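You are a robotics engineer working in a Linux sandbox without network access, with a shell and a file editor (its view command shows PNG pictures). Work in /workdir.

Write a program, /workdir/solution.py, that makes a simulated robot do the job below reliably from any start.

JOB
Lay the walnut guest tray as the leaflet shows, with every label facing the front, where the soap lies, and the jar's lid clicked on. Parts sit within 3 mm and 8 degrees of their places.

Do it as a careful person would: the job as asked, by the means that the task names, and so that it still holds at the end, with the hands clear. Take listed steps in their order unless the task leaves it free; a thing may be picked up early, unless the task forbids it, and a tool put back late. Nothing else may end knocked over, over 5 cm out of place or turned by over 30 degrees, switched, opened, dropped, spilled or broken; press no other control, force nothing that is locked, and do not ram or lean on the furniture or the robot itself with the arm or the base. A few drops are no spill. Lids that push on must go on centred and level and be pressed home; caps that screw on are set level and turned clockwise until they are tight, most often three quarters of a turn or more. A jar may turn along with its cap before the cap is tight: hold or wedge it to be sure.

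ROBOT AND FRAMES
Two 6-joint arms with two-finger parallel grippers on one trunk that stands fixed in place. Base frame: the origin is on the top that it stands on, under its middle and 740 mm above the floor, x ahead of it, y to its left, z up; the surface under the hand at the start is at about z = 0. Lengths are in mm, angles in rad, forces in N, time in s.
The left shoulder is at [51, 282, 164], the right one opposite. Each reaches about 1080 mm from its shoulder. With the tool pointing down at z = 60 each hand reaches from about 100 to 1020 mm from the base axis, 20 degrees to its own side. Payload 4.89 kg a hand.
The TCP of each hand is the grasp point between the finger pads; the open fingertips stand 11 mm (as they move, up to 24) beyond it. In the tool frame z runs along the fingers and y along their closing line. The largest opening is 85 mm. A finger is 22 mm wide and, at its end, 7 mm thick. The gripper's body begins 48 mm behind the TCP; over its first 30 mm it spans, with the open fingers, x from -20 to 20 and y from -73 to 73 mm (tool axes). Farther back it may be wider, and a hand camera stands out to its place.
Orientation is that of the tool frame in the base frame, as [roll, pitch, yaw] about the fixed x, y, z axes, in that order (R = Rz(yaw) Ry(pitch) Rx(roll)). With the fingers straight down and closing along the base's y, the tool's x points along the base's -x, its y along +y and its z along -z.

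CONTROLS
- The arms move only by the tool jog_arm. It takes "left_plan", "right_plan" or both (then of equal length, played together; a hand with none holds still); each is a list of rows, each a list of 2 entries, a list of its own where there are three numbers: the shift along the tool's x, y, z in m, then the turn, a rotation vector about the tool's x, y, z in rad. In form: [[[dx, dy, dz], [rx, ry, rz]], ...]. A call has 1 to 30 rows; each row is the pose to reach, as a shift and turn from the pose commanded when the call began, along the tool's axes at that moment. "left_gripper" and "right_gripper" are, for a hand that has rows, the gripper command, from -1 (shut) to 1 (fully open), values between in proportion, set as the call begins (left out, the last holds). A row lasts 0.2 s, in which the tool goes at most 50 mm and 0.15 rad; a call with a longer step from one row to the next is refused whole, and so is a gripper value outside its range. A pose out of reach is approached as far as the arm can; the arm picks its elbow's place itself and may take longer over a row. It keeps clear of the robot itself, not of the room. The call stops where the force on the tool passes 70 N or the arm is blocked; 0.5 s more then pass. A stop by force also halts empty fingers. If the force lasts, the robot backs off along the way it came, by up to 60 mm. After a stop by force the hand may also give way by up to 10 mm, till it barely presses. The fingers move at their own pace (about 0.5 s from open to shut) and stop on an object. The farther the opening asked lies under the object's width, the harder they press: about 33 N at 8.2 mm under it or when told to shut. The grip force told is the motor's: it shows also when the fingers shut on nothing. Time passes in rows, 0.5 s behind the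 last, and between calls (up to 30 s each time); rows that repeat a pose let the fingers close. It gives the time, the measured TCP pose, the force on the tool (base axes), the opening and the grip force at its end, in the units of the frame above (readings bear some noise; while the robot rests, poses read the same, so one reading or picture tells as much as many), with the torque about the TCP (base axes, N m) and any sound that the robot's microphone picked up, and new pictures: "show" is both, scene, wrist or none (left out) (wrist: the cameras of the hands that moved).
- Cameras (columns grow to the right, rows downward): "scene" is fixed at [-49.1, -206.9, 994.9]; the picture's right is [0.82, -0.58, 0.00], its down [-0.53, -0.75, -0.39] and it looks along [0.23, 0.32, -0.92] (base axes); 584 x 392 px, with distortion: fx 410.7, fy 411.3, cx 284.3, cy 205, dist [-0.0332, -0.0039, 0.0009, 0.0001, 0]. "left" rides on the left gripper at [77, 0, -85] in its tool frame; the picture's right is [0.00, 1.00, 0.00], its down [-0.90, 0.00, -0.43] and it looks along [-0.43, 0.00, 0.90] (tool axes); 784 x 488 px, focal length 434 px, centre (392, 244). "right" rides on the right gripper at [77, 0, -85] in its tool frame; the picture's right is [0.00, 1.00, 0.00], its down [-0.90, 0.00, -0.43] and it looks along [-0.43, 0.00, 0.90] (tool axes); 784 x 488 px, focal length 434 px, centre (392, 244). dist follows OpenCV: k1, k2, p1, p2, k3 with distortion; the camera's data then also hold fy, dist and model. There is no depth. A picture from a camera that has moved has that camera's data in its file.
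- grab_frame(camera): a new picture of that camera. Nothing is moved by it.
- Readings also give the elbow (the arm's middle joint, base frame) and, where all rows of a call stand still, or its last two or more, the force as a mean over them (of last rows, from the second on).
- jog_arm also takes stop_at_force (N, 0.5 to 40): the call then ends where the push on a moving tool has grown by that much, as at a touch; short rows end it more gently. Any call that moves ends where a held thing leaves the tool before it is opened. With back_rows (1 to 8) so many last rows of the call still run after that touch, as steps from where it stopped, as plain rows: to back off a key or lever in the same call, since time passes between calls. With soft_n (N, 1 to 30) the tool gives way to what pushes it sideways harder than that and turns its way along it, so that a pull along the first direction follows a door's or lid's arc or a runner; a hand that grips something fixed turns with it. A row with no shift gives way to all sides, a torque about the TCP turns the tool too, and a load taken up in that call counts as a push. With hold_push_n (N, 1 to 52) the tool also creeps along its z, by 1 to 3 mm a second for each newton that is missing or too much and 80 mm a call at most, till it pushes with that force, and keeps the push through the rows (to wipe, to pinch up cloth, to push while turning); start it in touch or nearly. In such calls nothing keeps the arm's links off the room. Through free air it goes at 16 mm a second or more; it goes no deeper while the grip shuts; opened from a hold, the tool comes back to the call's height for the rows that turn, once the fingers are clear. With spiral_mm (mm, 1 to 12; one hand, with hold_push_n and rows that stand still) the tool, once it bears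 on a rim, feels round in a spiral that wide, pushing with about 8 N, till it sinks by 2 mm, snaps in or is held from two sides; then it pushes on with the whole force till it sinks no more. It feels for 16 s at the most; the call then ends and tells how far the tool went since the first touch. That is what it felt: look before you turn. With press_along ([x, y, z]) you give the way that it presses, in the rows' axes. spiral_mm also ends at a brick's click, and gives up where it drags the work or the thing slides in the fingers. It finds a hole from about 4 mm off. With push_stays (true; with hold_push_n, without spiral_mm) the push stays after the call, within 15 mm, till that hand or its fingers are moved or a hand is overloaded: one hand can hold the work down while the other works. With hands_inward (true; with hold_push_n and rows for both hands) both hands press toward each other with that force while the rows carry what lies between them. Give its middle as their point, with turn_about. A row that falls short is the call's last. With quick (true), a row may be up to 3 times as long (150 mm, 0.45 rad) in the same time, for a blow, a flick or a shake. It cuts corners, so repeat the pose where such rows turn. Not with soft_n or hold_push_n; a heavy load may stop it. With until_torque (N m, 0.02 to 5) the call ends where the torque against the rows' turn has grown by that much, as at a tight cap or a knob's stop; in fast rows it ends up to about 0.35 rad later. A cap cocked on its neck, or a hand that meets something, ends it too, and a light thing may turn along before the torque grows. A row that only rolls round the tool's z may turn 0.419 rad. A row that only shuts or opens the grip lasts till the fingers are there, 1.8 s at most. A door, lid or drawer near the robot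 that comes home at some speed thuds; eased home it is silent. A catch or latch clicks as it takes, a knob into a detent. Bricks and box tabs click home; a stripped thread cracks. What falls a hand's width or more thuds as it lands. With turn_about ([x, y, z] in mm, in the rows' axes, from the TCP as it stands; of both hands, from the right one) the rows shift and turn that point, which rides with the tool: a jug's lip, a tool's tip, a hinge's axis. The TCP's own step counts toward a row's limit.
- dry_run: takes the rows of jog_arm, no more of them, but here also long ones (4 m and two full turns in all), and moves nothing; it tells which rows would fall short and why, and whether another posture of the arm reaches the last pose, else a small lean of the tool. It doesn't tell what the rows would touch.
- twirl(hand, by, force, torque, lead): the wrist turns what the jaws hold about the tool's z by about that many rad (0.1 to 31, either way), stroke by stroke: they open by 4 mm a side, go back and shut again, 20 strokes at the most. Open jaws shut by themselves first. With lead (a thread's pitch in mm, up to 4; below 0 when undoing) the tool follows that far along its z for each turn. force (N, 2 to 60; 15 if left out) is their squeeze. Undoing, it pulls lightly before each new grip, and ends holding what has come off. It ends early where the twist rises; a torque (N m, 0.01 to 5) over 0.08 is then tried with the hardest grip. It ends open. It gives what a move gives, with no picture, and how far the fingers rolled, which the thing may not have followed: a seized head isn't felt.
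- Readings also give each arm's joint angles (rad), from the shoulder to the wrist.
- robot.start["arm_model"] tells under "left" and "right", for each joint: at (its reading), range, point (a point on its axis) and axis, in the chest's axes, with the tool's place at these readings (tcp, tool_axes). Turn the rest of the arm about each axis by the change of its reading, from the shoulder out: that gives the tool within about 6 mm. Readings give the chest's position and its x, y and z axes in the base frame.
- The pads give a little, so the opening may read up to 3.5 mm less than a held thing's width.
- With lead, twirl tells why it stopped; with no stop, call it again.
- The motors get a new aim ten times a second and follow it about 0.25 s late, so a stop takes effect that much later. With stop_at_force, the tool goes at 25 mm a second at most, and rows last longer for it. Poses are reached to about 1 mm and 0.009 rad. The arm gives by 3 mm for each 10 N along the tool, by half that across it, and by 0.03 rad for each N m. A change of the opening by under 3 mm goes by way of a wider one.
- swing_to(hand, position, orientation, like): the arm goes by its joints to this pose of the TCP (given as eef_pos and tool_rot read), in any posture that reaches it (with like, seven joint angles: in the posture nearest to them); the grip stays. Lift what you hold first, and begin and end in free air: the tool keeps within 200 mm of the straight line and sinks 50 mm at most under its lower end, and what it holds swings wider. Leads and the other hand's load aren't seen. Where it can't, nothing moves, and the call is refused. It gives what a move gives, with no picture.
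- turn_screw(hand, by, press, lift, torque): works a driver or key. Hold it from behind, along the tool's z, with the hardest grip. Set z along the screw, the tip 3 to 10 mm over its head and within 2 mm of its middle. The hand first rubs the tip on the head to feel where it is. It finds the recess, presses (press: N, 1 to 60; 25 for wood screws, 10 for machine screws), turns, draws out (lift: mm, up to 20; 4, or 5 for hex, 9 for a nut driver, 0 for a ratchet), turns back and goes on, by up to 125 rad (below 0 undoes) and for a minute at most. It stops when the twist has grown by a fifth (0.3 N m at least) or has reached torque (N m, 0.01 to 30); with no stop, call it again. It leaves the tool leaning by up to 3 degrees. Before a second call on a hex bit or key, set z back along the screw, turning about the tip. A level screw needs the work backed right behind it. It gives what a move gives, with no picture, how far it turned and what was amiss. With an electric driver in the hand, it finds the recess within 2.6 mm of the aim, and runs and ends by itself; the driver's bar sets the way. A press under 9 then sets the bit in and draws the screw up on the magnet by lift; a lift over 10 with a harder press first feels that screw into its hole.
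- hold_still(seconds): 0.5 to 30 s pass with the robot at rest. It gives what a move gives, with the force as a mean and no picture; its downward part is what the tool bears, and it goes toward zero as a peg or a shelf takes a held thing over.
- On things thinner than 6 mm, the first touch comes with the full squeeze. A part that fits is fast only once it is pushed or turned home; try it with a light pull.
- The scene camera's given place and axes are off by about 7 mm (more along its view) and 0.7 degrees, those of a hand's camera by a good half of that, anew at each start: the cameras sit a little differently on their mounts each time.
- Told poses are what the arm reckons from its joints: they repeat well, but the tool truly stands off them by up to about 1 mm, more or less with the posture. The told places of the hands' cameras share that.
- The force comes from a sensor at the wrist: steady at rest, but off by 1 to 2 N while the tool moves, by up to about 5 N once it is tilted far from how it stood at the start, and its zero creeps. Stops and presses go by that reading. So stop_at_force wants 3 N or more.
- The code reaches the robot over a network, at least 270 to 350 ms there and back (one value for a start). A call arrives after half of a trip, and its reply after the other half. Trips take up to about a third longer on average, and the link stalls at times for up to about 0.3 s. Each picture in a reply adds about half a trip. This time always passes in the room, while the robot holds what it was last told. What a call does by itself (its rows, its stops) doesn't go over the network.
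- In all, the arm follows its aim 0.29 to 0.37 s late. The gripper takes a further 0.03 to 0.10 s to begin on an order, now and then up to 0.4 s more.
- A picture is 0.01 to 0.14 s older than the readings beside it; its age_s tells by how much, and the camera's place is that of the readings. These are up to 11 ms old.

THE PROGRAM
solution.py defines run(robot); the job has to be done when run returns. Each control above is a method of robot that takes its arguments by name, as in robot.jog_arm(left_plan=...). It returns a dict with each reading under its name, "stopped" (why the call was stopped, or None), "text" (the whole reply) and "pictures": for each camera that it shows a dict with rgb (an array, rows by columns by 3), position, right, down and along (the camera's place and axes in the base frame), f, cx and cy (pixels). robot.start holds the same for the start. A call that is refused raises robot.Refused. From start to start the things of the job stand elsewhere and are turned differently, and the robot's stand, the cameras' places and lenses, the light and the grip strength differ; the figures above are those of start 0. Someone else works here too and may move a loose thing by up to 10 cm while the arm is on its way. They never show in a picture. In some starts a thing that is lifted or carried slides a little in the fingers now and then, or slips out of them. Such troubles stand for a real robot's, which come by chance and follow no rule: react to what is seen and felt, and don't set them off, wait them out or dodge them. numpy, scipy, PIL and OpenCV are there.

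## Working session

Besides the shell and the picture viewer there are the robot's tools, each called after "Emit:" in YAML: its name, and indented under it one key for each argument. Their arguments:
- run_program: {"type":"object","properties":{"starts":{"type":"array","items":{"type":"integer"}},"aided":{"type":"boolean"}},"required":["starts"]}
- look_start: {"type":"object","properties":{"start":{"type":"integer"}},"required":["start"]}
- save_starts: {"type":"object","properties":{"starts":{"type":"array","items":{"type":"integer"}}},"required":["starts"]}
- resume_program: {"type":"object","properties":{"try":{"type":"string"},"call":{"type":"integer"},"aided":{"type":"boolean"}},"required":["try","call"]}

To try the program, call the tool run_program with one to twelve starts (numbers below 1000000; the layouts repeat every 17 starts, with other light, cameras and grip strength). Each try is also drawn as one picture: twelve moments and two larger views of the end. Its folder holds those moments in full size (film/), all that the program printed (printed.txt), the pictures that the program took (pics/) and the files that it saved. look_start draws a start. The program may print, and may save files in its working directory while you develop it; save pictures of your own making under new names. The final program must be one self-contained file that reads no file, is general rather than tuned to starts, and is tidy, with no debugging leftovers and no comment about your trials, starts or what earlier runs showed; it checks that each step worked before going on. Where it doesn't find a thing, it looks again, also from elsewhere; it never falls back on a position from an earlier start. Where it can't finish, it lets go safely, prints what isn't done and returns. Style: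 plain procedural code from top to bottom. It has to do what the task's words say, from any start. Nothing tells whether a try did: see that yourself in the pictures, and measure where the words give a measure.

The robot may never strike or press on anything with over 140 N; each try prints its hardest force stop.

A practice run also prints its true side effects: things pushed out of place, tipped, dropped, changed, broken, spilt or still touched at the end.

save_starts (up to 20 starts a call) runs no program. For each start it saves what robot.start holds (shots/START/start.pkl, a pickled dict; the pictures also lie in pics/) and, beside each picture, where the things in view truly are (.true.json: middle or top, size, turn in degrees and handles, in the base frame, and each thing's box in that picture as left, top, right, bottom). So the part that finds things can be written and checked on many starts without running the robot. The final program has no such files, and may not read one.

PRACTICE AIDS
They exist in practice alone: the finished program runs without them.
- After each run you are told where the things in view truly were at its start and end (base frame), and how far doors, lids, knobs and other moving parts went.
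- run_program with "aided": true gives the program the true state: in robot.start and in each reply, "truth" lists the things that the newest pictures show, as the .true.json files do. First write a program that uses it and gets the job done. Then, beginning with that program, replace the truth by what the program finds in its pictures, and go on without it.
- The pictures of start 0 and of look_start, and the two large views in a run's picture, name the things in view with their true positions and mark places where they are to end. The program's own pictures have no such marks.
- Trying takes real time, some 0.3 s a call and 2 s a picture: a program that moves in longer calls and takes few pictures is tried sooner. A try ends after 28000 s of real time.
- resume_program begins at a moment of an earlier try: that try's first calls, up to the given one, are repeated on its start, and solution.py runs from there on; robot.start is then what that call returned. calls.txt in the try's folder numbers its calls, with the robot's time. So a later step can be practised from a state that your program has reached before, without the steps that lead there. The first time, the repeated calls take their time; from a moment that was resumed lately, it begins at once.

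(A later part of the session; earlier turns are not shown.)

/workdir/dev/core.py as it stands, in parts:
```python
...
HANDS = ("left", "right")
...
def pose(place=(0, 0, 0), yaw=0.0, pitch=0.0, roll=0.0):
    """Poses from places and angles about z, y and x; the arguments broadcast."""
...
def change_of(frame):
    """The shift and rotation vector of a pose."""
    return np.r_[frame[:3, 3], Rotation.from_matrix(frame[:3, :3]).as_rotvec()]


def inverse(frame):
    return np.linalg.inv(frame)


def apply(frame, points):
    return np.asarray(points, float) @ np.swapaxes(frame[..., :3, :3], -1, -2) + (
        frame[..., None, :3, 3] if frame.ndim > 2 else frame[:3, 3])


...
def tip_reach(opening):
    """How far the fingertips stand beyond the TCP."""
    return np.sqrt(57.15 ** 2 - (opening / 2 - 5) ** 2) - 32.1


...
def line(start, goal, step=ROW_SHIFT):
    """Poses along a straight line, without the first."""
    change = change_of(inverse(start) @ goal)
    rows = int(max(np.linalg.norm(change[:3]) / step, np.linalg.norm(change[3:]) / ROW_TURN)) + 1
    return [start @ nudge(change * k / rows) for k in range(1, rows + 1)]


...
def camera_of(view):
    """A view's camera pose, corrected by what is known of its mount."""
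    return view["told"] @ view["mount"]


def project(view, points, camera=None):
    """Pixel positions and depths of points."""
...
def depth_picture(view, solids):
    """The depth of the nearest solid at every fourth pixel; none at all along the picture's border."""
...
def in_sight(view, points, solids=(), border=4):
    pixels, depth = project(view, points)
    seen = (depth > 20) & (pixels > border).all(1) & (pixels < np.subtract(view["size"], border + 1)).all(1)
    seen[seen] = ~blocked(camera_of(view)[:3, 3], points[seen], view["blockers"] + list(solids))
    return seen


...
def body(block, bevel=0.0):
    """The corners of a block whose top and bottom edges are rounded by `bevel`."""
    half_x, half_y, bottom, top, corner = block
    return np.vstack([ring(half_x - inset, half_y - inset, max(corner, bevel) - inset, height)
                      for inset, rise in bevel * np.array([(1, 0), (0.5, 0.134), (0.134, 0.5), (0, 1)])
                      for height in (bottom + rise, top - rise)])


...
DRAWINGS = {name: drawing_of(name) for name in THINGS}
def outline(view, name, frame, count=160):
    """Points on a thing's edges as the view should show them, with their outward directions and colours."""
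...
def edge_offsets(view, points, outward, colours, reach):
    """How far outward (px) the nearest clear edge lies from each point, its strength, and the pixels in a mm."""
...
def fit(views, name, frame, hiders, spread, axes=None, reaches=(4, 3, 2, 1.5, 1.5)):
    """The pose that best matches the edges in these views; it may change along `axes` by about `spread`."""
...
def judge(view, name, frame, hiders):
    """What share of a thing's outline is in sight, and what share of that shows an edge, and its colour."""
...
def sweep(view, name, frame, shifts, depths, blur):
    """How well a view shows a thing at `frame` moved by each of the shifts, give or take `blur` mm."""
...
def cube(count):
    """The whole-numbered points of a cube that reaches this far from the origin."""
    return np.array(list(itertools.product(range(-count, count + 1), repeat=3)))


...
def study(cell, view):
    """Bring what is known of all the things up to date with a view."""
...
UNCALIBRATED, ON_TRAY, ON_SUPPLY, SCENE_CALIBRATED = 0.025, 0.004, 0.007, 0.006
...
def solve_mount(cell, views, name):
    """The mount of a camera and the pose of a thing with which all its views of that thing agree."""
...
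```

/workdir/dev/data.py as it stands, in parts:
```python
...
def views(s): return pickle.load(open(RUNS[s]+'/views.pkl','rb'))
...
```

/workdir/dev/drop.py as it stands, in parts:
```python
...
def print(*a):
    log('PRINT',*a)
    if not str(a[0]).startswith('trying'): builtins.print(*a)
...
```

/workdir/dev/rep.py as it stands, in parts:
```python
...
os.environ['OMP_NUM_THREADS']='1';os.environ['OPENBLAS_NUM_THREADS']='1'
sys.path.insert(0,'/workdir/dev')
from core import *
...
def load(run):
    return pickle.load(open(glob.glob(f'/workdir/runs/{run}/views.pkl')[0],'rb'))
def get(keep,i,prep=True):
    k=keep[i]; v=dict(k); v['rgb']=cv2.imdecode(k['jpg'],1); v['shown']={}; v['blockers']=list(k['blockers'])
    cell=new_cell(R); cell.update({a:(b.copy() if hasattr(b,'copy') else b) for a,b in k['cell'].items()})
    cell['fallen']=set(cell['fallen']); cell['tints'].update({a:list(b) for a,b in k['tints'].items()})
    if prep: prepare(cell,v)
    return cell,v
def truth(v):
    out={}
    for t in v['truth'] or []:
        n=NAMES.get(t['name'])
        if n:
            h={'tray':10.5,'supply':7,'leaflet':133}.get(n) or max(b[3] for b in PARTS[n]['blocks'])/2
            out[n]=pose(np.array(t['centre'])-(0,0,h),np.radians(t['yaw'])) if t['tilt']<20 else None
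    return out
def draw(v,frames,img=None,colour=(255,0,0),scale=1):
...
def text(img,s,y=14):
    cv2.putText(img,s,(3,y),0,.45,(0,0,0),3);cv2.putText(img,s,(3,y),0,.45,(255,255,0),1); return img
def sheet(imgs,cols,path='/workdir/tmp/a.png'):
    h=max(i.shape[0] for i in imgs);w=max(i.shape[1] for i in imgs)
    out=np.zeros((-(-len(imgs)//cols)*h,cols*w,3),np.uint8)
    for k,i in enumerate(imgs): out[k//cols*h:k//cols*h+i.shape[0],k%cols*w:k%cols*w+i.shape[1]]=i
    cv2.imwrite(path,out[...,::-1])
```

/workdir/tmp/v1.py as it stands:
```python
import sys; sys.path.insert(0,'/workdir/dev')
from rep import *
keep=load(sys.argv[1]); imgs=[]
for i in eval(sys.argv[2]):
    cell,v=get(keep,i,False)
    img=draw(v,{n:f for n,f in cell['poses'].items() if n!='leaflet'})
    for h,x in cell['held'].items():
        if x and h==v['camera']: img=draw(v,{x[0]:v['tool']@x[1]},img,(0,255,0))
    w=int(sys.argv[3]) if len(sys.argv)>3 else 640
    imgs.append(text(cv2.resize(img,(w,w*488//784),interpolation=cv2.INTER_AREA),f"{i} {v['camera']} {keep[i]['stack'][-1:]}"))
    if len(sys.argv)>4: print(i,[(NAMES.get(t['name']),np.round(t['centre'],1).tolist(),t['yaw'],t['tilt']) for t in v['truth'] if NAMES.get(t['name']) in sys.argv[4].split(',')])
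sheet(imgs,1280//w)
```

```bash
cd /workdir && cut -c1-190 runs/037_start307/log.txt | grep -v "again" | head -50; grep -c "calibrate left tray -> False" runs/03[67]*/log.txt | tr '\n' ' '; echo; grep -E "calibrate .* supply" runs/03[67]*/log.txt | cut -c1-100 | awk '{print $1,$3,$4,$6}' | sort | uniq -c
```

```text
      view 0  s ['survey'] letrsurideshliloja +leaflet[493.  21.  -0.] +tray[ 140. -173.   -0.] +supply[170. 183.   0.] +rinse[306. -48.   0.] +dental kit[329.  34.   0.] +shower cap[299. 11
      view 1  s ['overview'] letrsurideshlija
  overview ->  | call 4 clock 17.1 cpu 1
      view 2  r ['survey'] trsurideshsolija +soap[123. 288.   4.]
      view 3  l ['survey'] lesurideshsolija
      view 4  l ['survey'] surideshsolija
      view 5  r ['calibrate'] tr
      view 6  r ['calibrate'] tr
      view 7  r ['calibrate'] trri
      view 8  r ['calibrate'] tr
      mount [-1.49 -1.02  4.3   0.09  0.22  0.13] miss [0.27 0.24 0.32 0.24]
  calibrate right tray -> True | call 30 clock 89.9 cpu 6
  calibrate left tray -> False | call 30 clock 89.9 cpu 0
      view 9  l ['calibrate'] trsusoli
      view 10  l ['calibrate'] trsusoli
      view 11  l ['calibrate'] trsuso
      view 12  l ['calibrate'] trsusoli
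      mount [-0.06  0.98 -0.47  0.14 -0.05 -0.06] miss [0.11 0.15 0.11 0.27]
  calibrate left supply -> True | call 44 clock 115.9 cpu 3
      view 13  s ['overview'] letrsudeshsolilo
      mount [-1.64  0.65  0.42 -0.2  -0.55  0.15] miss [0.19]
  overview ->  | call 49 clock 128.6 cpu 1
      view 14  r ['sharpen'] lesurideshsoja
  sharpen leaflet ->  | call 52 clock 135.8 cpu 1
  sharpen supply ->  | call 52 clock 135.8 cpu 0
 survey ->  | call 52 clock 135.8 cpu 29
 calibrate left tray -> False | call 52 clock 135.8 cpu 0
 plan_move lotion -> ('lotion', 'right', 0.98, 'tilt', 0.3, '') | call 52 clock 135.8 cpu 0
      view 15  r ['examine'] soloja
      view 16  r ['examine'] soloja
 examine lotion right ->  | call 59 clock 157.5 cpu 4
 calibrate left tray -> False | call 59 clock 157.5 cpu 0
 plan_move lotion -> ('lotion', 'right', 0.94, 'tilt', 0.3, '') | call 59 clock 157.5 cpu 0
      view 17  r ['take'] solo
      view 18  r ['take'] solo
 take ->  | call 72 clock 182.1 cpu 1
      view 19  r ['put_in_place'] lotrsuli held[-0.1 -0.3 -0.5]
      view 20  r ['put_in_place'] lotr held[-0.1 -0.2 -0.2]
 put_in_place right ->  | call 85 clock 207.6 cpu 1
      view 21  r [] trsurili
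 confirm ->  | call 87 clock 209.0 cpu 0
      view 22  l ['calibrate'] li
      view 23  l ['calibrate'] 
      view 24  l ['calibrate'] 
      view 25  l ['calibrate'] 
      view 26  l ['calibrate'] 
      view 27  l ['calibrate'] 
      view 28  l ['calibrate'] 
      view 29  l ['calibrate'] 
      view 30  l ['calibrate'] 
runs/036_start154/log.txt:0 runs/036_start156/log.txt:5 runs/036_start172/log.txt:0 runs/036_start174/log.txt:0 runs/036_start176/log.txt:0 runs/036_start178/log.txt:0 runs/036_start180/log.txt:0 runs/036_start183/log.txt:0 runs/036_start185/log.txt:0 runs/036_start188/log.txt:3 runs/037_start300/log.txt:15 runs/037_start301/log.txt:0 runs/037_start302/log.txt:0 runs/037_start303/log.txt:1 runs/037_start304/log.txt:0 runs/037_start305/log.txt:7 runs/037_start306/log.txt:7 runs/037_start307/log.txt:28 runs/037_start308/log.txt:0 runs/037_start309/log.txt:8 runs/037_start310/log.txt:0 runs/037_start311/log.txt:0 
      1 runs/036_start156/log.txt: left supply True
      1 runs/036_start188/log.txt: left supply True
      1 runs/037_start300/log.txt: left supply True
      1 runs/037_start303/log.txt: left supply False
      7 runs/037_start305/log.txt: left supply False
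      1 runs/037_start306/log.txt: left supply True
      1 runs/037_start307/log.txt: left supply True
      1 runs/037_start309/log.txt: left supply True
```

```bash
cd /workdir && cut -c1-190 runs/037_start307/log.txt | grep -v "again" | sed -n '50,82p'; python - <<'EOF'
import sys; sys.path.insert(0,'/workdir/dev')
from rep import *
keep=load('037_start307')
for i in (21,22,30,31,32,35,49,77,85):
    k=keep[i]; print(i,k['camera'],k['cell']['errors'],change_of(k['mount'])*(1,1,1,57,57,57),k['cell']['poses']['tray'][:3,3],[(t['centre'],t['yaw']) for t in k['truth'] if 'walnut' in t['name']])
EOF
python tmp/v1.py 037_start307 "[22,23,24,25,26,27,28,29,30,31,77,83,85,86,87]" 420 soap | cut -c1-100
```

```text
      view 30  l ['calibrate'] 
      view 31  l ['calibrate'] 
 calibrate left tray -> False | call 121 clock 311.2 cpu 25
 plan_move rinse -> ('rinse', 'right', 0.78, 'tilt', 0.0, '') | call 121 clock 311.2 cpu 0
      view 32  r ['examine'] rideshli
      view 33  r ['examine'] deli
      view 34  r ['examine'] ridesh
 examine rinse right ->  | call 132 clock 344.5 cpu 4
 calibrate left tray -> False | call 132 clock 344.5 cpu 0
 plan_move rinse -> ('rinse', 'right', 0.77, 'tilt', 0.0, '') | call 132 clock 344.5 cpu 0
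      view 35  r ['take'] trride
      view 36  r ['take'] ride
 take ->  | call 145 clock 370.3 cpu 1
      view 37  r ['put_in_place'] ritr held[ 1.   0.3 -0.5]
      view 38  r ['put_in_place'] ri held[-0.1  0.  -0.5]
 put_in_place right ->  | call 158 clock 394.0 cpu 0
      view 39  r [] tr
 confirm ->  | call 160 clock 395.4 cpu 0
 calibrate left tray -> False | call 160 clock 395.4 cpu 0
 plan_move dental kit -> ('dental kit', 'left', 0.95, 'tilt', 0.0, '') | call 160 clock 395.4 cpu 0
      view 40  r ['examine'] desh
      view 41  r ['examine'] sudeshsolija
 examine dental kit left ->  | call 166 clock 410.6 cpu 2
 calibrate left tray -> False | call 166 clock 410.6 cpu 0
 plan_move dental kit -> ('dental kit', 'left', 0.95, 'tilt', 0.0, '') | call 166 clock 410.6 cpu 0
  LOSE dental kit [317.5   41.42   0.  ]
      view 42  l ['take'] sh
 recover ->  | call 171 clock 425.7 cpu 0
      view 43  r [] sh
      view 44  r [] sh
      view 45  r [] sushsolija
 calibrate left tray -> False | call 183 clock 462.1 cpu 0
 plan_move dental kit -> ('dental kit', 'left', 0.95, 'tilt', 0.0, '') | call 183 clock 462.1 cpu 0
21 right {'left': 0.007, 'right': 0.004, 'scene': 0.006} [-1.49 -1.02  4.3   0.09  0.22  0.13] [ 132.41 -162.91    0.  ] [([132.0, -162.0, 11.0], -82.0)]
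22 left {'left': 0.007, 'right': 0.004, 'scene': 0.006} [-0.06  0.98 -0.47  0.14 -0.05 -0.06] [ 132.52 -163.01    0.  ] [([132.0, -162.0, 11.0], -82.0)]
30 left {'left': 0.007, 'right': 0.004, 'scene': 0.006} [-0.06  0.98 -0.47  0.14 -0.05 -0.06] [ 132.52 -163.01    0.  ] [([132.0, -162.0, 11.0], -82.0)]
31 left {'left': 0.007, 'right': 0.004, 'scene': 0.006} [-0.06  0.98 -0.47  0.14 -0.05 -0.06] [ 132.52 -163.01    0.  ] [([132.0, -162.0, 11.0], -82.0)]
32 right {'left': 0.007, 'right': 0.004, 'scene': 0.006} [-1.49 -1.02  4.3   0.09  0.22  0.13] [ 132.52 -163.01    0.  ] [([132.0, -162.0, 11.0], -82.0)]
35 right {'left': 0.007, 'right': 0.004, 'scene': 0.006} [-1.49 -1.02  4.3   0.09  0.22  0.13] [ 132.52 -163.01    0.  ] [([132.0, -162.0, 11.0], -82.0)]
49 left {'left': 0.007, 'right': 0.004, 'scene': 0.006} [-0.06  0.98 -0.47  0.14 -0.05 -0.06] [ 132.12 -162.1     0.  ] [([132.0, -162.0, 11.0], -82.0)]
77 left {'left': 0.007, 'right': 0.004, 'scene': 0.006} [-0.06  0.98 -0.47  0.14 -0.05 -0.06] [ 139.2  -152.94    0.  ] [([139.0, -153.0, 11.0], -82.0)]
85 left {'left': 0.007, 'right': 0.004, 'scene': 0.006} [-0.06  0.98 -0.47  0.14 -0.05 -0.06] [ 139.2  -152.94    0.  ] [([139.0, -153.0, 11.0], -82.0)]
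22 [('soap', [124.0, 285.0, 19.0], -90.0, 0)]
23 [('soap', [124.0, 285.0, 19.0], -90.0, 0)]
24 [('soap', [124.0, 285.0, 19.0], -90.0, 0)]
25 [('soap', [124.0, 285.0, 19.0], -90.0, 0)]
26 [('soap', [124.0, 285.0, 19.0], -90.0, 0)]
27 [('soap', [124.0, 285.0, 19.0], -90.0, 0)]
28 [('soap', [124.0, 285.0, 19.0], -90.0, 0)]
29 [('soap', [124.0, 285.0, 19.0], -90.0, 0)]
30 [('soap', [124.0, 285.0, 19.0], -90.0, 0)]
31 [('soap', [124.0, 285.0, 19.0], -90.0, 0)]
77 [('soap', [285.0, -55.0, 15.0], -60.0, 0)]
83 [('soap', [285.0, -55.0, 15.0], -60.0, 0)]
85 [('soap', [116.0, -212.0, 131.0], -82.0, 0)]
86 [('soap', [118.0, -212.0, 38.0], -82.0, 0)]
87 [('soap', [120.0, -211.0, 43.0], -82.0, 2)]
```

View /workdir/tmp/a.png

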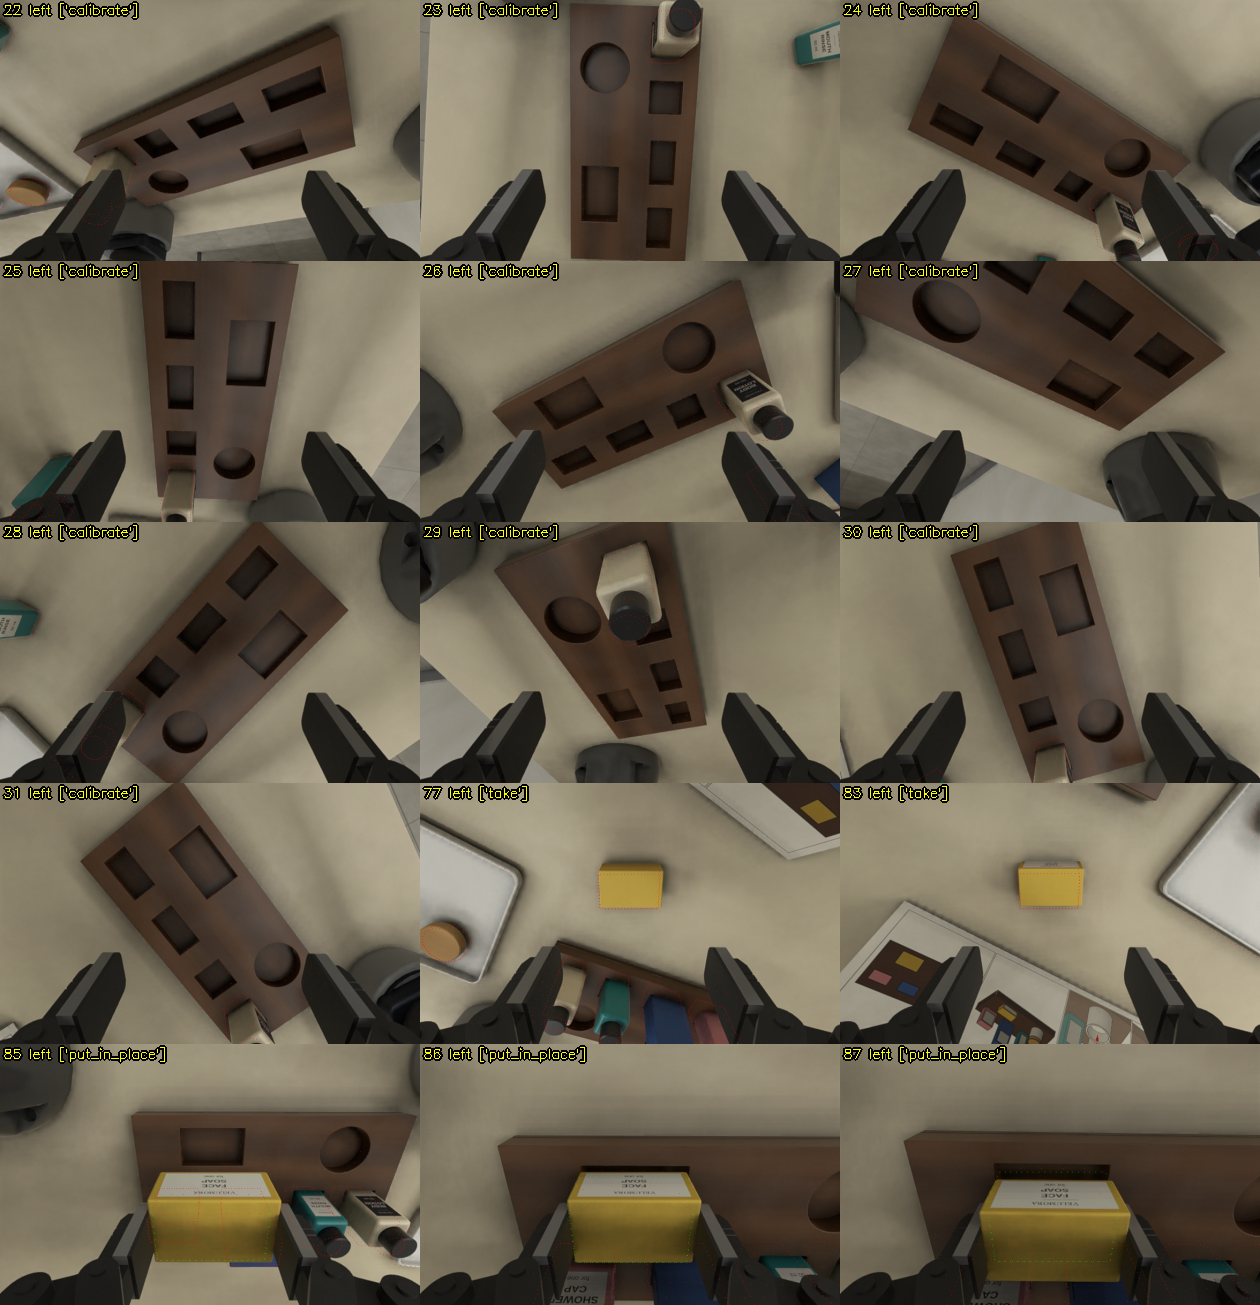

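```bash
cd /workdir && for f in runs/0{27,28,29,36,37}_start*/log.txt; do if grep -q "supply -> True" $f; then echo -n "$(basename $(dirname $f)): "; grep -E "mount|calibrate .* True" $f | awk '/mount/{m=$0} /True/{gsub(/ +/," ",m); sub(/ miss.*/,"",m); if ($2=="left" || $3=="supply") printf "%s %s%s; ", $2,$3,m}'; echo; fi; done; cat > tmp/t25.py <<'EOF'
import sys; sys.path.insert(0,'/workdir/dev')
from rep import *
keep=load('037_start307'); views=[]
for i in (22,23,24,25,26,28):
    cell,v=get(keep,i); cell['errors']['left']=UNCALIBRATED; study(cell,v); print(i,list(v['shown']))
    if 'tray' in v['shown']: views.append(v)
cell['poses']['tray']=keep[22]['cell']['poses']['tray']
m,f,miss=solve_mount(cell,views,'tray'); print(change_of(m)*(1,1,1,57,57,57),f[:3,3],miss)
imgs=[]
for i in (9,10,11,12):
    cell,v=get(keep,i); study(cell,v); s=v['shown']['supply']
    im=draw(v,{'supply':s['fitted']},scale=3); v['mount']=m
    t=truth(v)['supply']; im=draw(v,{'supply':t},im,(0,0,255),3)
    print(i,s['fitted'][:3,3],t[:3,3],np.linalg.norm(camera_of(v)[:3,3]-t[:3,3]))
    for c in ((150,80),(-150,80),(150,-80),(-150,-80)):
        p=apply(t,(c[0]*.97,c[1]*.95,14))
        if in_sight(v,p[None],[],20)[0]:
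            (x,y),_=project(v,p); imgs.append(text(cv2.getRectSubPix(im,(256,256),(float(3*x),float(3*y))),str(i)))
sheet(imgs,5)
EOF
python tmp/t25.py
```

```text
027_start139: left supply mount [-0.45 -4.1 -7.78 -0.53 -0.1 -0.26]; left tray mount [-0.83 -2.31 -6.13 -0.06 -0.11 -0.04]; 
027_start141: left supply mount [ 2.42 4.2 -12.49 -0.07 -0.38 0.5 ]; 
027_start147: left supply mount [ 0.01 0.31 0.28 0.46 -0. -0.19]; left tray mount [ 1.64 -6.41 1.22 0.33 -0.08 -0.38]; 
028_start139: left supply mount [-0.5 -4.16 -7.82 -0.54 -0.14 -0.19]; left tray mount [-1.14 -2.58 -6.24 -0.12 -0.06 0. ]; 
028_start141: left supply mount [ 1.71 4.44 -12.4 -0.01 -0.26 0.31]; 
028_start147: left supply mount [-0.22 0.1 0.39 0.45 -0.01 -0.2 ]; 
029_start153: left supply mount [ 1.69 -2.29 -5.97 -0.79 -0.42 -0.38]; left tray mount [ 1.09 0.63 -4.5 -0.17 -0.32 -0.28]; 
029_start156: left supply mount [ 3.29 -2.58 -7.36 -0.1 0.11 -0.25]; 
029_start160: left supply mount [-0.99 -3.74 -3.56 -0.33 -0.11 -0.56]; left tray mount [-1.93 -2.29 -2.8 0.1 0.01 -0.29]; 
029_start162: left supply mount [ -0.64 1.66 -13.51 -0.28 -0.3 -0.06]; 
029_start164: left supply mount [-0.28 3.33 -1.4 0.02 -0.11 -0.13]; 
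029_start169: left supply mount [ 0.35 2.79 -6.6 0.1 0.63 -0.46]; left tray mount [ 1.88 2.24 -5.11 0.04 0.25 0. ]; 
036_start156: left supply mount [ 2.14 1.63 -6.03 0.56 0.05 0.59]; left tray mount [ 3.3 -1.8 -6.91 0.08 0.08 -0.03]; 
036_start188: left supply mount [ 0.91 -0.07 1.12 -0.55 0.32 0.16]; left tray mount [-0.95 2.63 4.75 -0.02 0.08 0.09]; 
037_start300: left supply mount [ 0.82 -3.73 -0.12 0.18 -0.16 -0.31]; 
037_start306: left supply mount [ 0.86 1.24 -2.99 -0.67 0.05 -0.81]; left tray mount [ 0.31 3.52 -1.26 -0.05 0.14 -0.34]; 
037_start307: left supply mount [-0.06 0.98 -0.47 0.14 -0.05 -0.06]; 
037_start309: left supply mount [-3.29 0.26 -6.39 -0.02 -0.14 0.58]; left tray mount [-1.65 -0.85 -6.85 -0.02 -0.15 0.03]; 
22 ['tray', 'lid']
23 ['tray']
24 ['tray']
25 ['tray']
26 ['tray']
28 ['tray']
[-1.78  2.51  8.77  0.15 -0.14 -0.18] [ 131.63 -163.08   -0.09] [0.19 0.18 0.34 0.26 0.14 0.3 ]
9 [163.59 190.69  -0.39] [160. 190.   0.] 398.9748059837651
10 [163.77 190.7   -0.41] [160. 190.   0.] 399.0795645111579
11 [164.   191.37   0.01] [160. 190.   0.] 399.7376165606503
12 [163.8  190.78   0.13] [160. 190.   0.] 400.0756458803678
```

View /workdir/tmp/a.png

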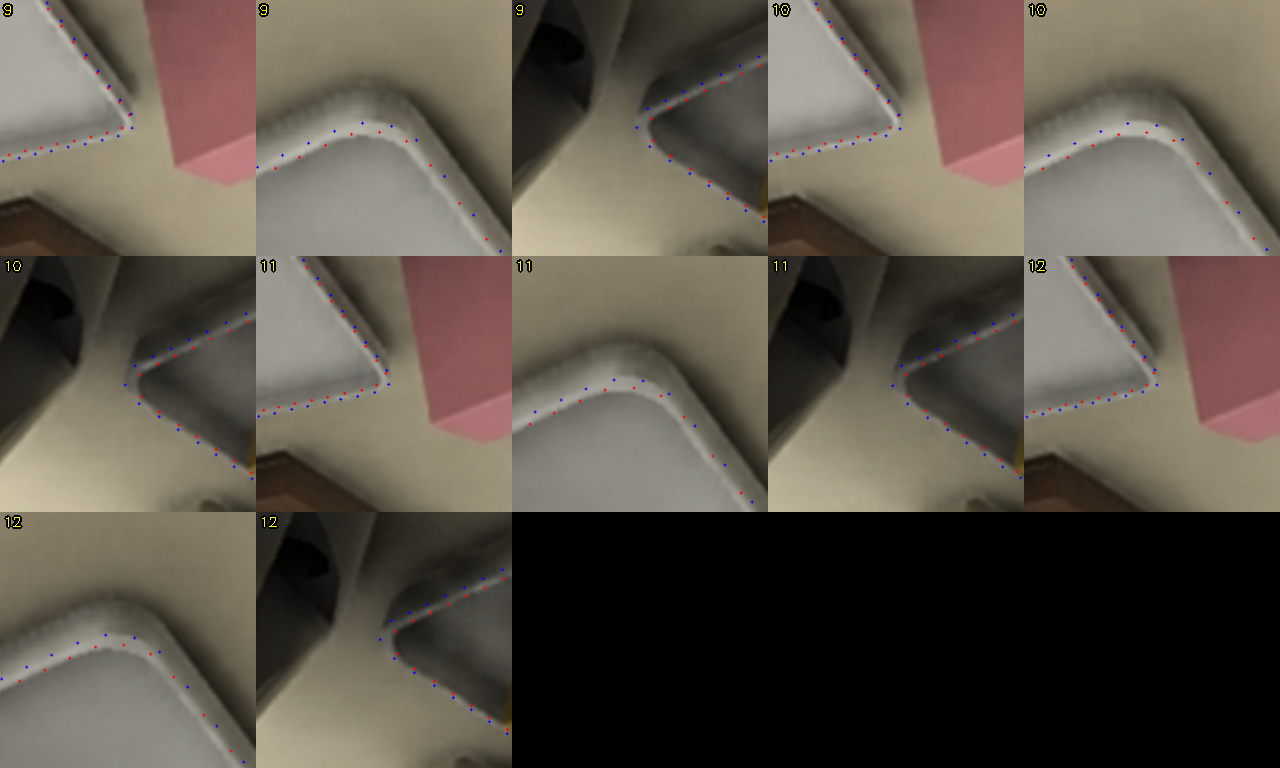

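```bash
cd /workdir && cat > tmp/t26.py <<'EOF'
import sys; sys.path.insert(0,'/workdir/dev')
from rep import *
imgs=[]
for run,i in (('037_start301',24),('037_start307',7)):
    keep=load(run); cell,v=get(keep,i,False)
    v['mount']=[k['mount'] for k in keep if k['camera']==v['camera']][-1]
    im=cv2.resize((255*(v['rgb']/255.)**.6).astype(np.uint8),None,fx=3,fy=3,interpolation=cv2.INTER_CUBIC)
    tip=tip_reach(85)
    for s in (-1,1):
        for x in (-11,11):
            for y in (42.5,49.5):
                for z in (tip,tip-37):
                    (a,b),_=project(v,apply(v['tool'],(x,s*y,z))); cv2.circle(im,(int(3*a+1.5),int(3*b+1.5)),2,(255,0,0),-1)
    imgs+= [im[3*290:,3*80:3*290],im[3*290:,3*494:3*704]]
sheet(imgs,2)
print(tip)
EOF
python tmp/t26.py
```

```text
11.026239112633043
```

View /workdir/tmp/a.png

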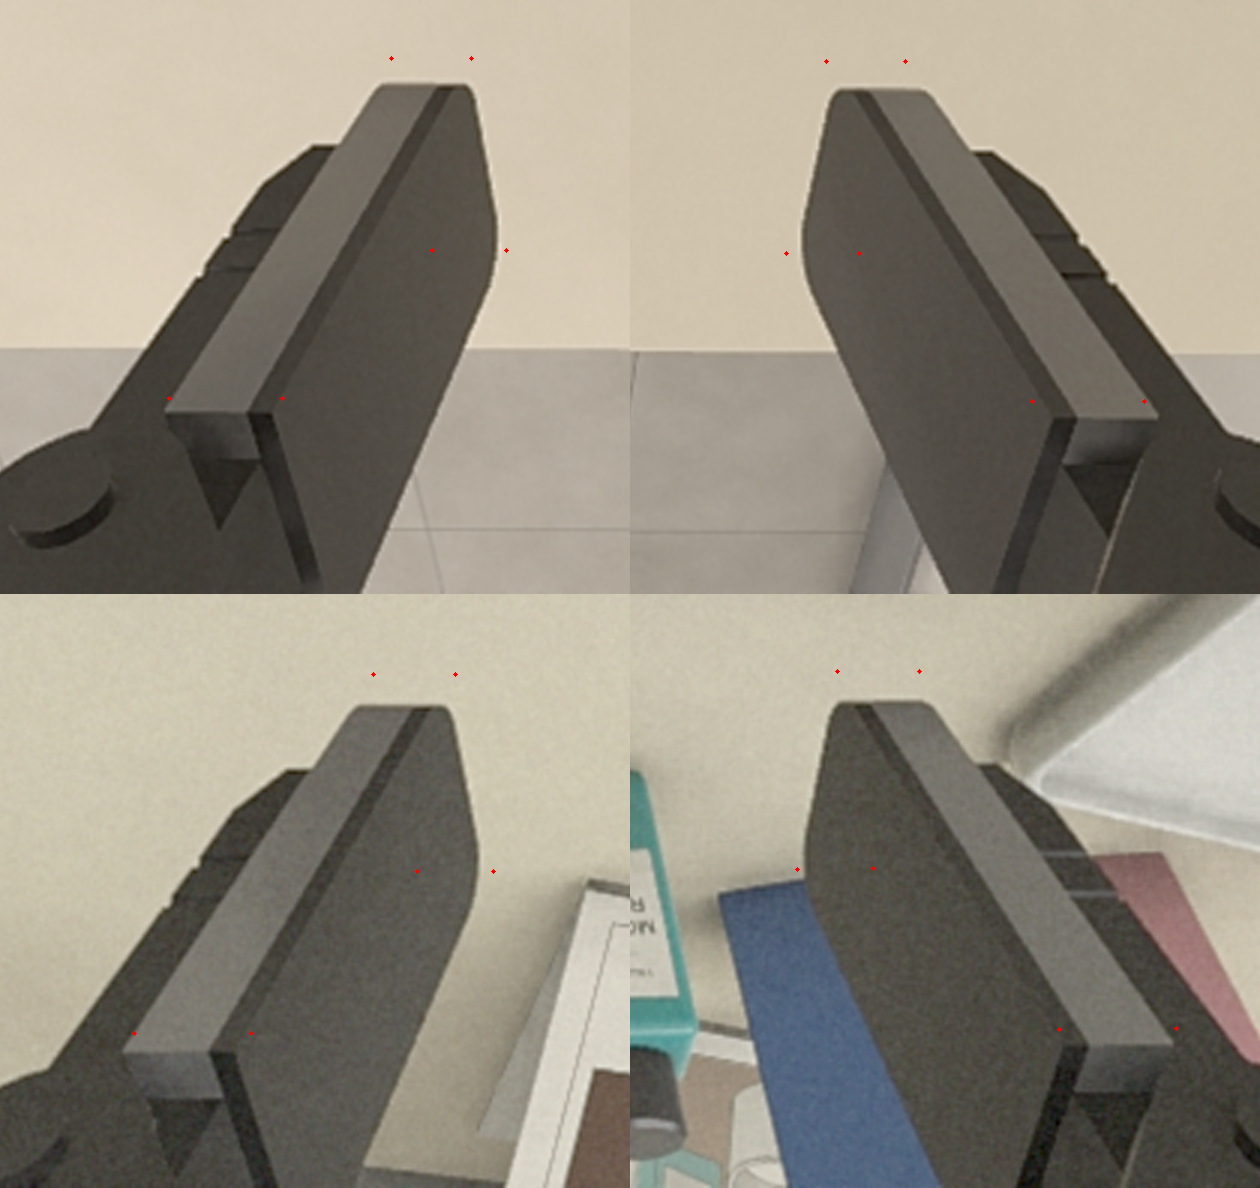

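```bash
cd /workdir && cat > tmp/t27.py <<'EOF'
import sys; sys.path.insert(0,'/workdir/dev')
from rep import *
D=[]
for run in sorted(glob.glob('runs/0[23][679]_start*/views.pkl')):
    run=run.split('/')[1]; keep=load(run)
    for h in HANDS:
        ks=[i for i,k in enumerate(keep) if k['camera']==h]
        if not ks or keep[ks[-1]]['cell']['errors'][h]>ON_TRAY: continue
        st=sorted(glob.glob(f'runs/{run}/pics/*'))
        for i in ks[:2]:
            k=dict(keep[i]); k['true']=keep[ks[-1]]['mount']; k['run']=run; D.append(k)
pickle.dump(D,open('tmp/fingers.pkl','wb')); print(len(D),len({k['run'] for k in D}))
M=np.array([change_of(k['true']) for k in D]); print(M.mean(0),M.std(0)*(1,1,1,1000,1000,1000),np.abs(M).max(0)*(1,1,1,1000,1000,1000))
EOF
python tmp/t27.py; cat > tmp/t28.py <<'EOF'
import sys; sys.path.insert(0,'/workdir/dev')
from rep import *
from scipy.optimize import minimize
D=pickle.load(open('tmp/fingers.pkl','rb'))[::2]
V=[]
for i in range(0,len(D),2):
    cell,v=get(D,i); v['mount']=D[i]['true']; v['blockers']=[]; del v['matches']; V.append(v)
def setp(p):
    hx,yi,yo,tip,r,x0=p
    DRAWINGS['fingers']=[(apply(pose((x0,s*(yi+yo)/2,tip-30),roll=np.pi/2),body((hx,30,-(yo-yi)/2,(yo-yi)/2,r))),'darker',None) for s in (-1,1)]
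def cost(p,reach=6):
    setp(p); c=[]
    for v in V:
        P,o,col=outline(v,'fingers',v['tool'],200); s=in_sight(v,P)&(apply(inverse(v['tool']),P)[:,2]>-22)
        off,st,_=edge_offsets(v,P[s],o[s],col[s],reach); c.append(np.mean(np.where(st>.05,np.log1p((off/2)**2),2)))
    return np.mean(c)
p=np.array([11,43,50.3,10.5,6.1,0])
r=minimize(cost,p,method='Nelder-Mead',options=dict(maxfev=350,initial_simplex=np.vstack([p,p+np.diag([.4,.4,.4,.6,1,.4])])));print(cost(p),r.x,r.fun)
EOF
timeout 500 python tmp/t28.py
```

```text
164 45
[ 0.25  0.14  0.58 -0.    0.   -0.  ] [2.17 2.49 5.24 4.15 3.48 4.42] [ 6.47  6.72 14.09  9.15  7.93 12.93]
1.0716770038979841 [11.49 43.12 49.38 11.5   6.46 -0.38] 0.9714865628465266
```

```bash
cd /workdir && cat > tmp/t29.py <<'EOF'
import sys; sys.path.insert(0,'/workdir/dev')
from rep import *
from scipy.optimize import least_squares
D=pickle.load(open('tmp/fingers.pkl','rb'))[::2]
def setp(p):
    hx,yi,yo,tip,r=p
    DRAWINGS['fingers']=[(apply(pose((0,s*(yi+yo)/2,tip-30),roll=np.pi/2),body((hx,30,-(yo-yi)/2,(yo-yi)/2,r))),'darker',None) for s in (-1,1)]
setp([11,43,50,11,6.1])
E=[]
for i in range(len(D)):
    cell,v=get(D,i); v['mount']=D[i]['true']; v['blockers']=[]
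    f=fit([v],'fingers',v['tool'],[],(2,2,2,.002,.002,.002),camera_of(v),(8,6,5,4,3,3))
    P,o,col=outline(v,'fingers',f,400); s=in_sight(v,P)&(apply(inverse(f),P)[:,2]>-22); P,o,col=P[s],o[s],col[s]
    off,st,sc=edge_offsets(v,P,o,col,4); ok=st>.08
    Q=(P+o*(off/sc)[:,None])[ok]; cam=camera_of(v)
    E.append((inverse(v['tool'])@cam,apply(inverse(cam),Q),apply(inverse(f),P)[ok],D[i]['run'],D[i]['camera']))
pickle.dump(E,open('tmp/E.pkl','wb'))
img=np.full((800,1200,3),255,np.uint8)
for cam,Q,P,_,_ in E:
    R_=apply(cam,Q); e=cam[:3,3]; d=R_-e; t=(np.sign(R_[:,1])*43-e[1])/d[:,1]; X=e+d*t[:,None]
    for x,y,z in X: cv2.circle(img,(int(300+600*(y>0)+x*15),int(300-z*15)),0,(0,0,0),-1)
for c in (300,900):
    for x in (-11,0,11): cv2.line(img,(c+x*15,0),(c+x*15,800),(255,0,0))
cv2.line(img,(0,300-165),(1200,300-165),(255,0,0))
sheet([img],1)
EOF
timeout 500 python tmp/t29.py
```

```text
(no output)
```

View /workdir/tmp/a.png

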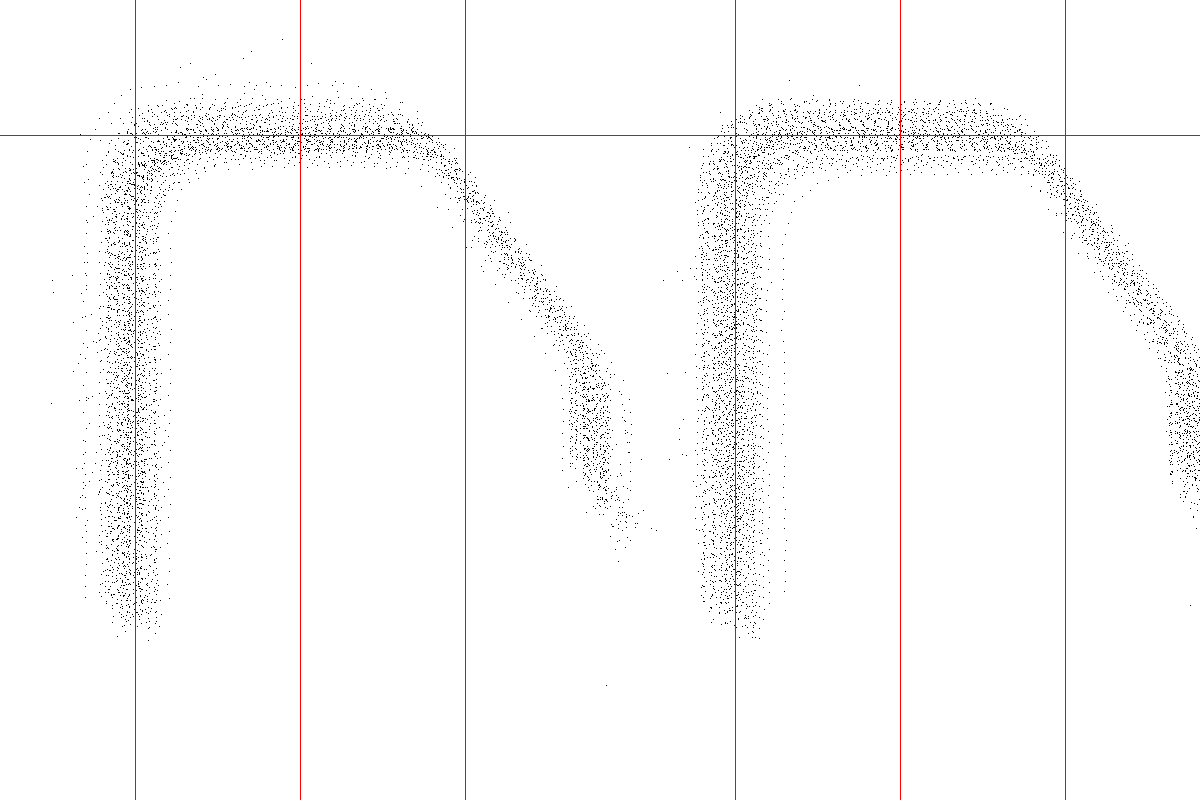

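```bash
cd /workdir && cat > tmp/t30.py <<'EOF'
import sys; sys.path.insert(0,'/workdir/dev')
from rep import *
D=pickle.load(open('tmp/fingers.pkl','rb'))
def setp(p):
    hx,yi,yo,tip,r=p
    DRAWINGS['fingers']=[(apply(pose((0,s*(yi+yo)/2,tip-19),roll=np.pi/2),body((hx,19,-(yo-yi)/2,(yo-yi)/2,r))),'darker',None) for s in (-1,1)]
def cal(view,rot):
    bare=view|{'blockers':[]}; camera=camera_of(view); frame=view['tool']; depths=depth_picture(bare,[])
    for count,step in ((8,2.0),(2,0.7)):
        shifts=cube(count)*step*(.6,.6,1)@camera[:3,:3].T
        frame=pose(shifts[sweep(bare,'fingers',frame,shifts,depths,0.5*step).argmax()])@frame
    frame=fit([bare],'fingers',frame,[],(5,5,10,rot,rot,rot),camera,(4,3,2,1.5,1.5))
    return inverse(view['told'])@view['tool']@inverse(frame)@camera, judge(bare,'fingers',frame,[])
V=[]
for i in range(len(D)):
    cell,v=get(D,i); v['mount']=np.eye(4); v['matches']=np.broadcast_to(v['matches'][-1],v['matches'].shape); V.append(v)
    if len(V)>=int(sys.argv[2]): break
def err(m,t,r):
    P=np.array([(x*r,y*r,r) for x in (-.4,0,.4) for y in (-.3,0,.3)]); return np.sqrt((np.linalg.norm(apply(m,P)-apply(t,P),axis=1)**2).mean())
for p,rot in eval(sys.argv[1]):
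    setp(p); out=[cal(v,rot) for v in V]
    d=np.array([change_of(inverse(v['true'])@m)*(1,1,1,1000,1000,1000) for v,(m,_) in zip(V,out)]); J=np.array([j for _,j in out])
    e=np.array([[err(m,v['true'],r) for r in (150,300,500)] for v,(m,_) in zip(V,out)]); e0=np.array([[err(np.eye(4),v['true'],r) for r in (150,300,500)] for v in V])
    print(p,rot,'mean',d.mean(0),'std',d.std(0)); print('   err med',np.median(e,0),'max',e.max(0),'uncal',np.median(e0,0),e0.max(0),'judge',np.percentile(J[:,1],[0,5,50]))
    for k in np.argsort(-e[:,0])[:3]: print('     ',k,V[k]['run'],e[k],J[k])
EOF
timeout 550 python tmp/t30.py "[([11,43,50,11,6.1],.002),([11,43,50,11,6.1],.008),([11,42.6,50.1,11,6.1],.008)]" 90
```

```text
[11, 43, 50, 11, 6.1] 0.002 mean [ 0.18 -0.76 -0.08 -0.18 -0.2   0.28] std [1.15 2.67 2.79 4.   3.17 4.1 ]
   err med [1.49 2.05 3.42] max [ 9.42  9.91 11.6 ] uncal [5.   5.12 5.7 ] [12.96 13.23 13.84] judge [0.4  0.42 0.57]
      61 029_start158 [9.42 9.63 9.93] [0.84 0.43 0.  ]
      23 026_start134 [9.29 9.07 8.83] [0.73 0.42 0.  ]
      56 029_start154 [9.28 9.56 9.94] [0.76 0.48 0.  ]
[11, 43, 50, 11, 6.1] 0.008 mean [ 0.17 -0.77 -0.1  -0.39 -0.15  0.3 ] std [1.14 2.68 2.79 3.77 3.   3.68]
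   err med [1.47 1.93 3.26] max [ 9.43  9.76 11.26] uncal [5.   5.12 5.7 ] [12.96 13.23 13.84] judge [0.39 0.44 0.58]
      61 029_start158 [9.43 9.64 9.93] [0.84 0.45 0.  ]
      23 026_start134 [9.3  9.11 8.96] [0.72 0.47 0.  ]
      56 029_start154 [9.25 9.48 9.8 ] [0.76 0.51 0.  ]
[11, 42.6, 50.1, 11, 6.1] 0.008 mean [ 0.08 -0.4   0.74 -0.68 -0.11  0.21] std [0.79 2.42 2.3  3.85 2.95 3.35]
   err med [1.52 1.75 2.5 ] max [12.7  13.13 13.79] uncal [5.   5.12 5.7 ] [12.96 13.23 13.84] judge [0.27 0.43 0.63]
      43 027_start141 [12.7  13.13 13.79] [0.88 0.5  0.  ]
      56 029_start154 [ 9.42  9.65 10.  ] [0.75 0.46 0.  ]
      29 026_start135 [ 9.39  9.72 10.18] [0.8 0.5 0. ]
```

```bash
cd /workdir && cat >> tmp/t30.py <<'EOF'
imgs=[]
for k in np.argsort(-e[:,0])[:6]:
    v=V[k]; im=draw(v|{'mount':out[k][0]},{'fingers':v['tool']},scale=3); im=draw(v|{'mount':v['true']},{'fingers':v['tool']},im,(0,255,0),3)
    imgs.append(cv2.resize(im[3*270:,3*60:3*724],None,fx=.33,fy=.33,interpolation=cv2.INTER_AREA)); print(change_of(v['true'])[:3],change_of(out[k][0])[:3])
sheet(imgs,2)
EOF
timeout 550 python tmp/t30.py "[([11,42.6,50.1,11,6.1],.008)]" 64
```

```text
[11, 42.6, 50.1, 11, 6.1] 0.008 mean [ 0.14 -0.4   0.69 -0.39 -0.26  0.32] std [0.75 2.46 2.54 3.94 2.96 3.29]
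   err med [1.5  1.78 2.6 ] max [12.7  13.13 13.79] uncal [4.68 4.97 5.6 ] [ 8.86  9.39 10.19] judge [0.27 0.43 0.61]
      43 027_start141 [12.7  13.13 13.79] [0.88 0.5  0.  ]
      56 029_start154 [ 9.42  9.65 10.  ] [0.75 0.46 0.  ]
      29 026_start135 [ 9.39  9.72 10.18] [0.8 0.5 0. ]
[-2.07 -3.55 -2.61] [ -1.71  -8.34 -13.96]
[2.08 0.5  3.86] [ 2.22 -7.93  0.16]
[-0.96  2.31  0.25] [-0.46 -6.1  -3.08]
[ 1.27 -2.12  8.22] [  1.8  -10.14   4.29]
[ 0.74 -1.07  7.91] [ 1.07 -9.93  4.87]
[-1.82 -1.75 -4.63] [-2.13 -8.55 -7.72]
```

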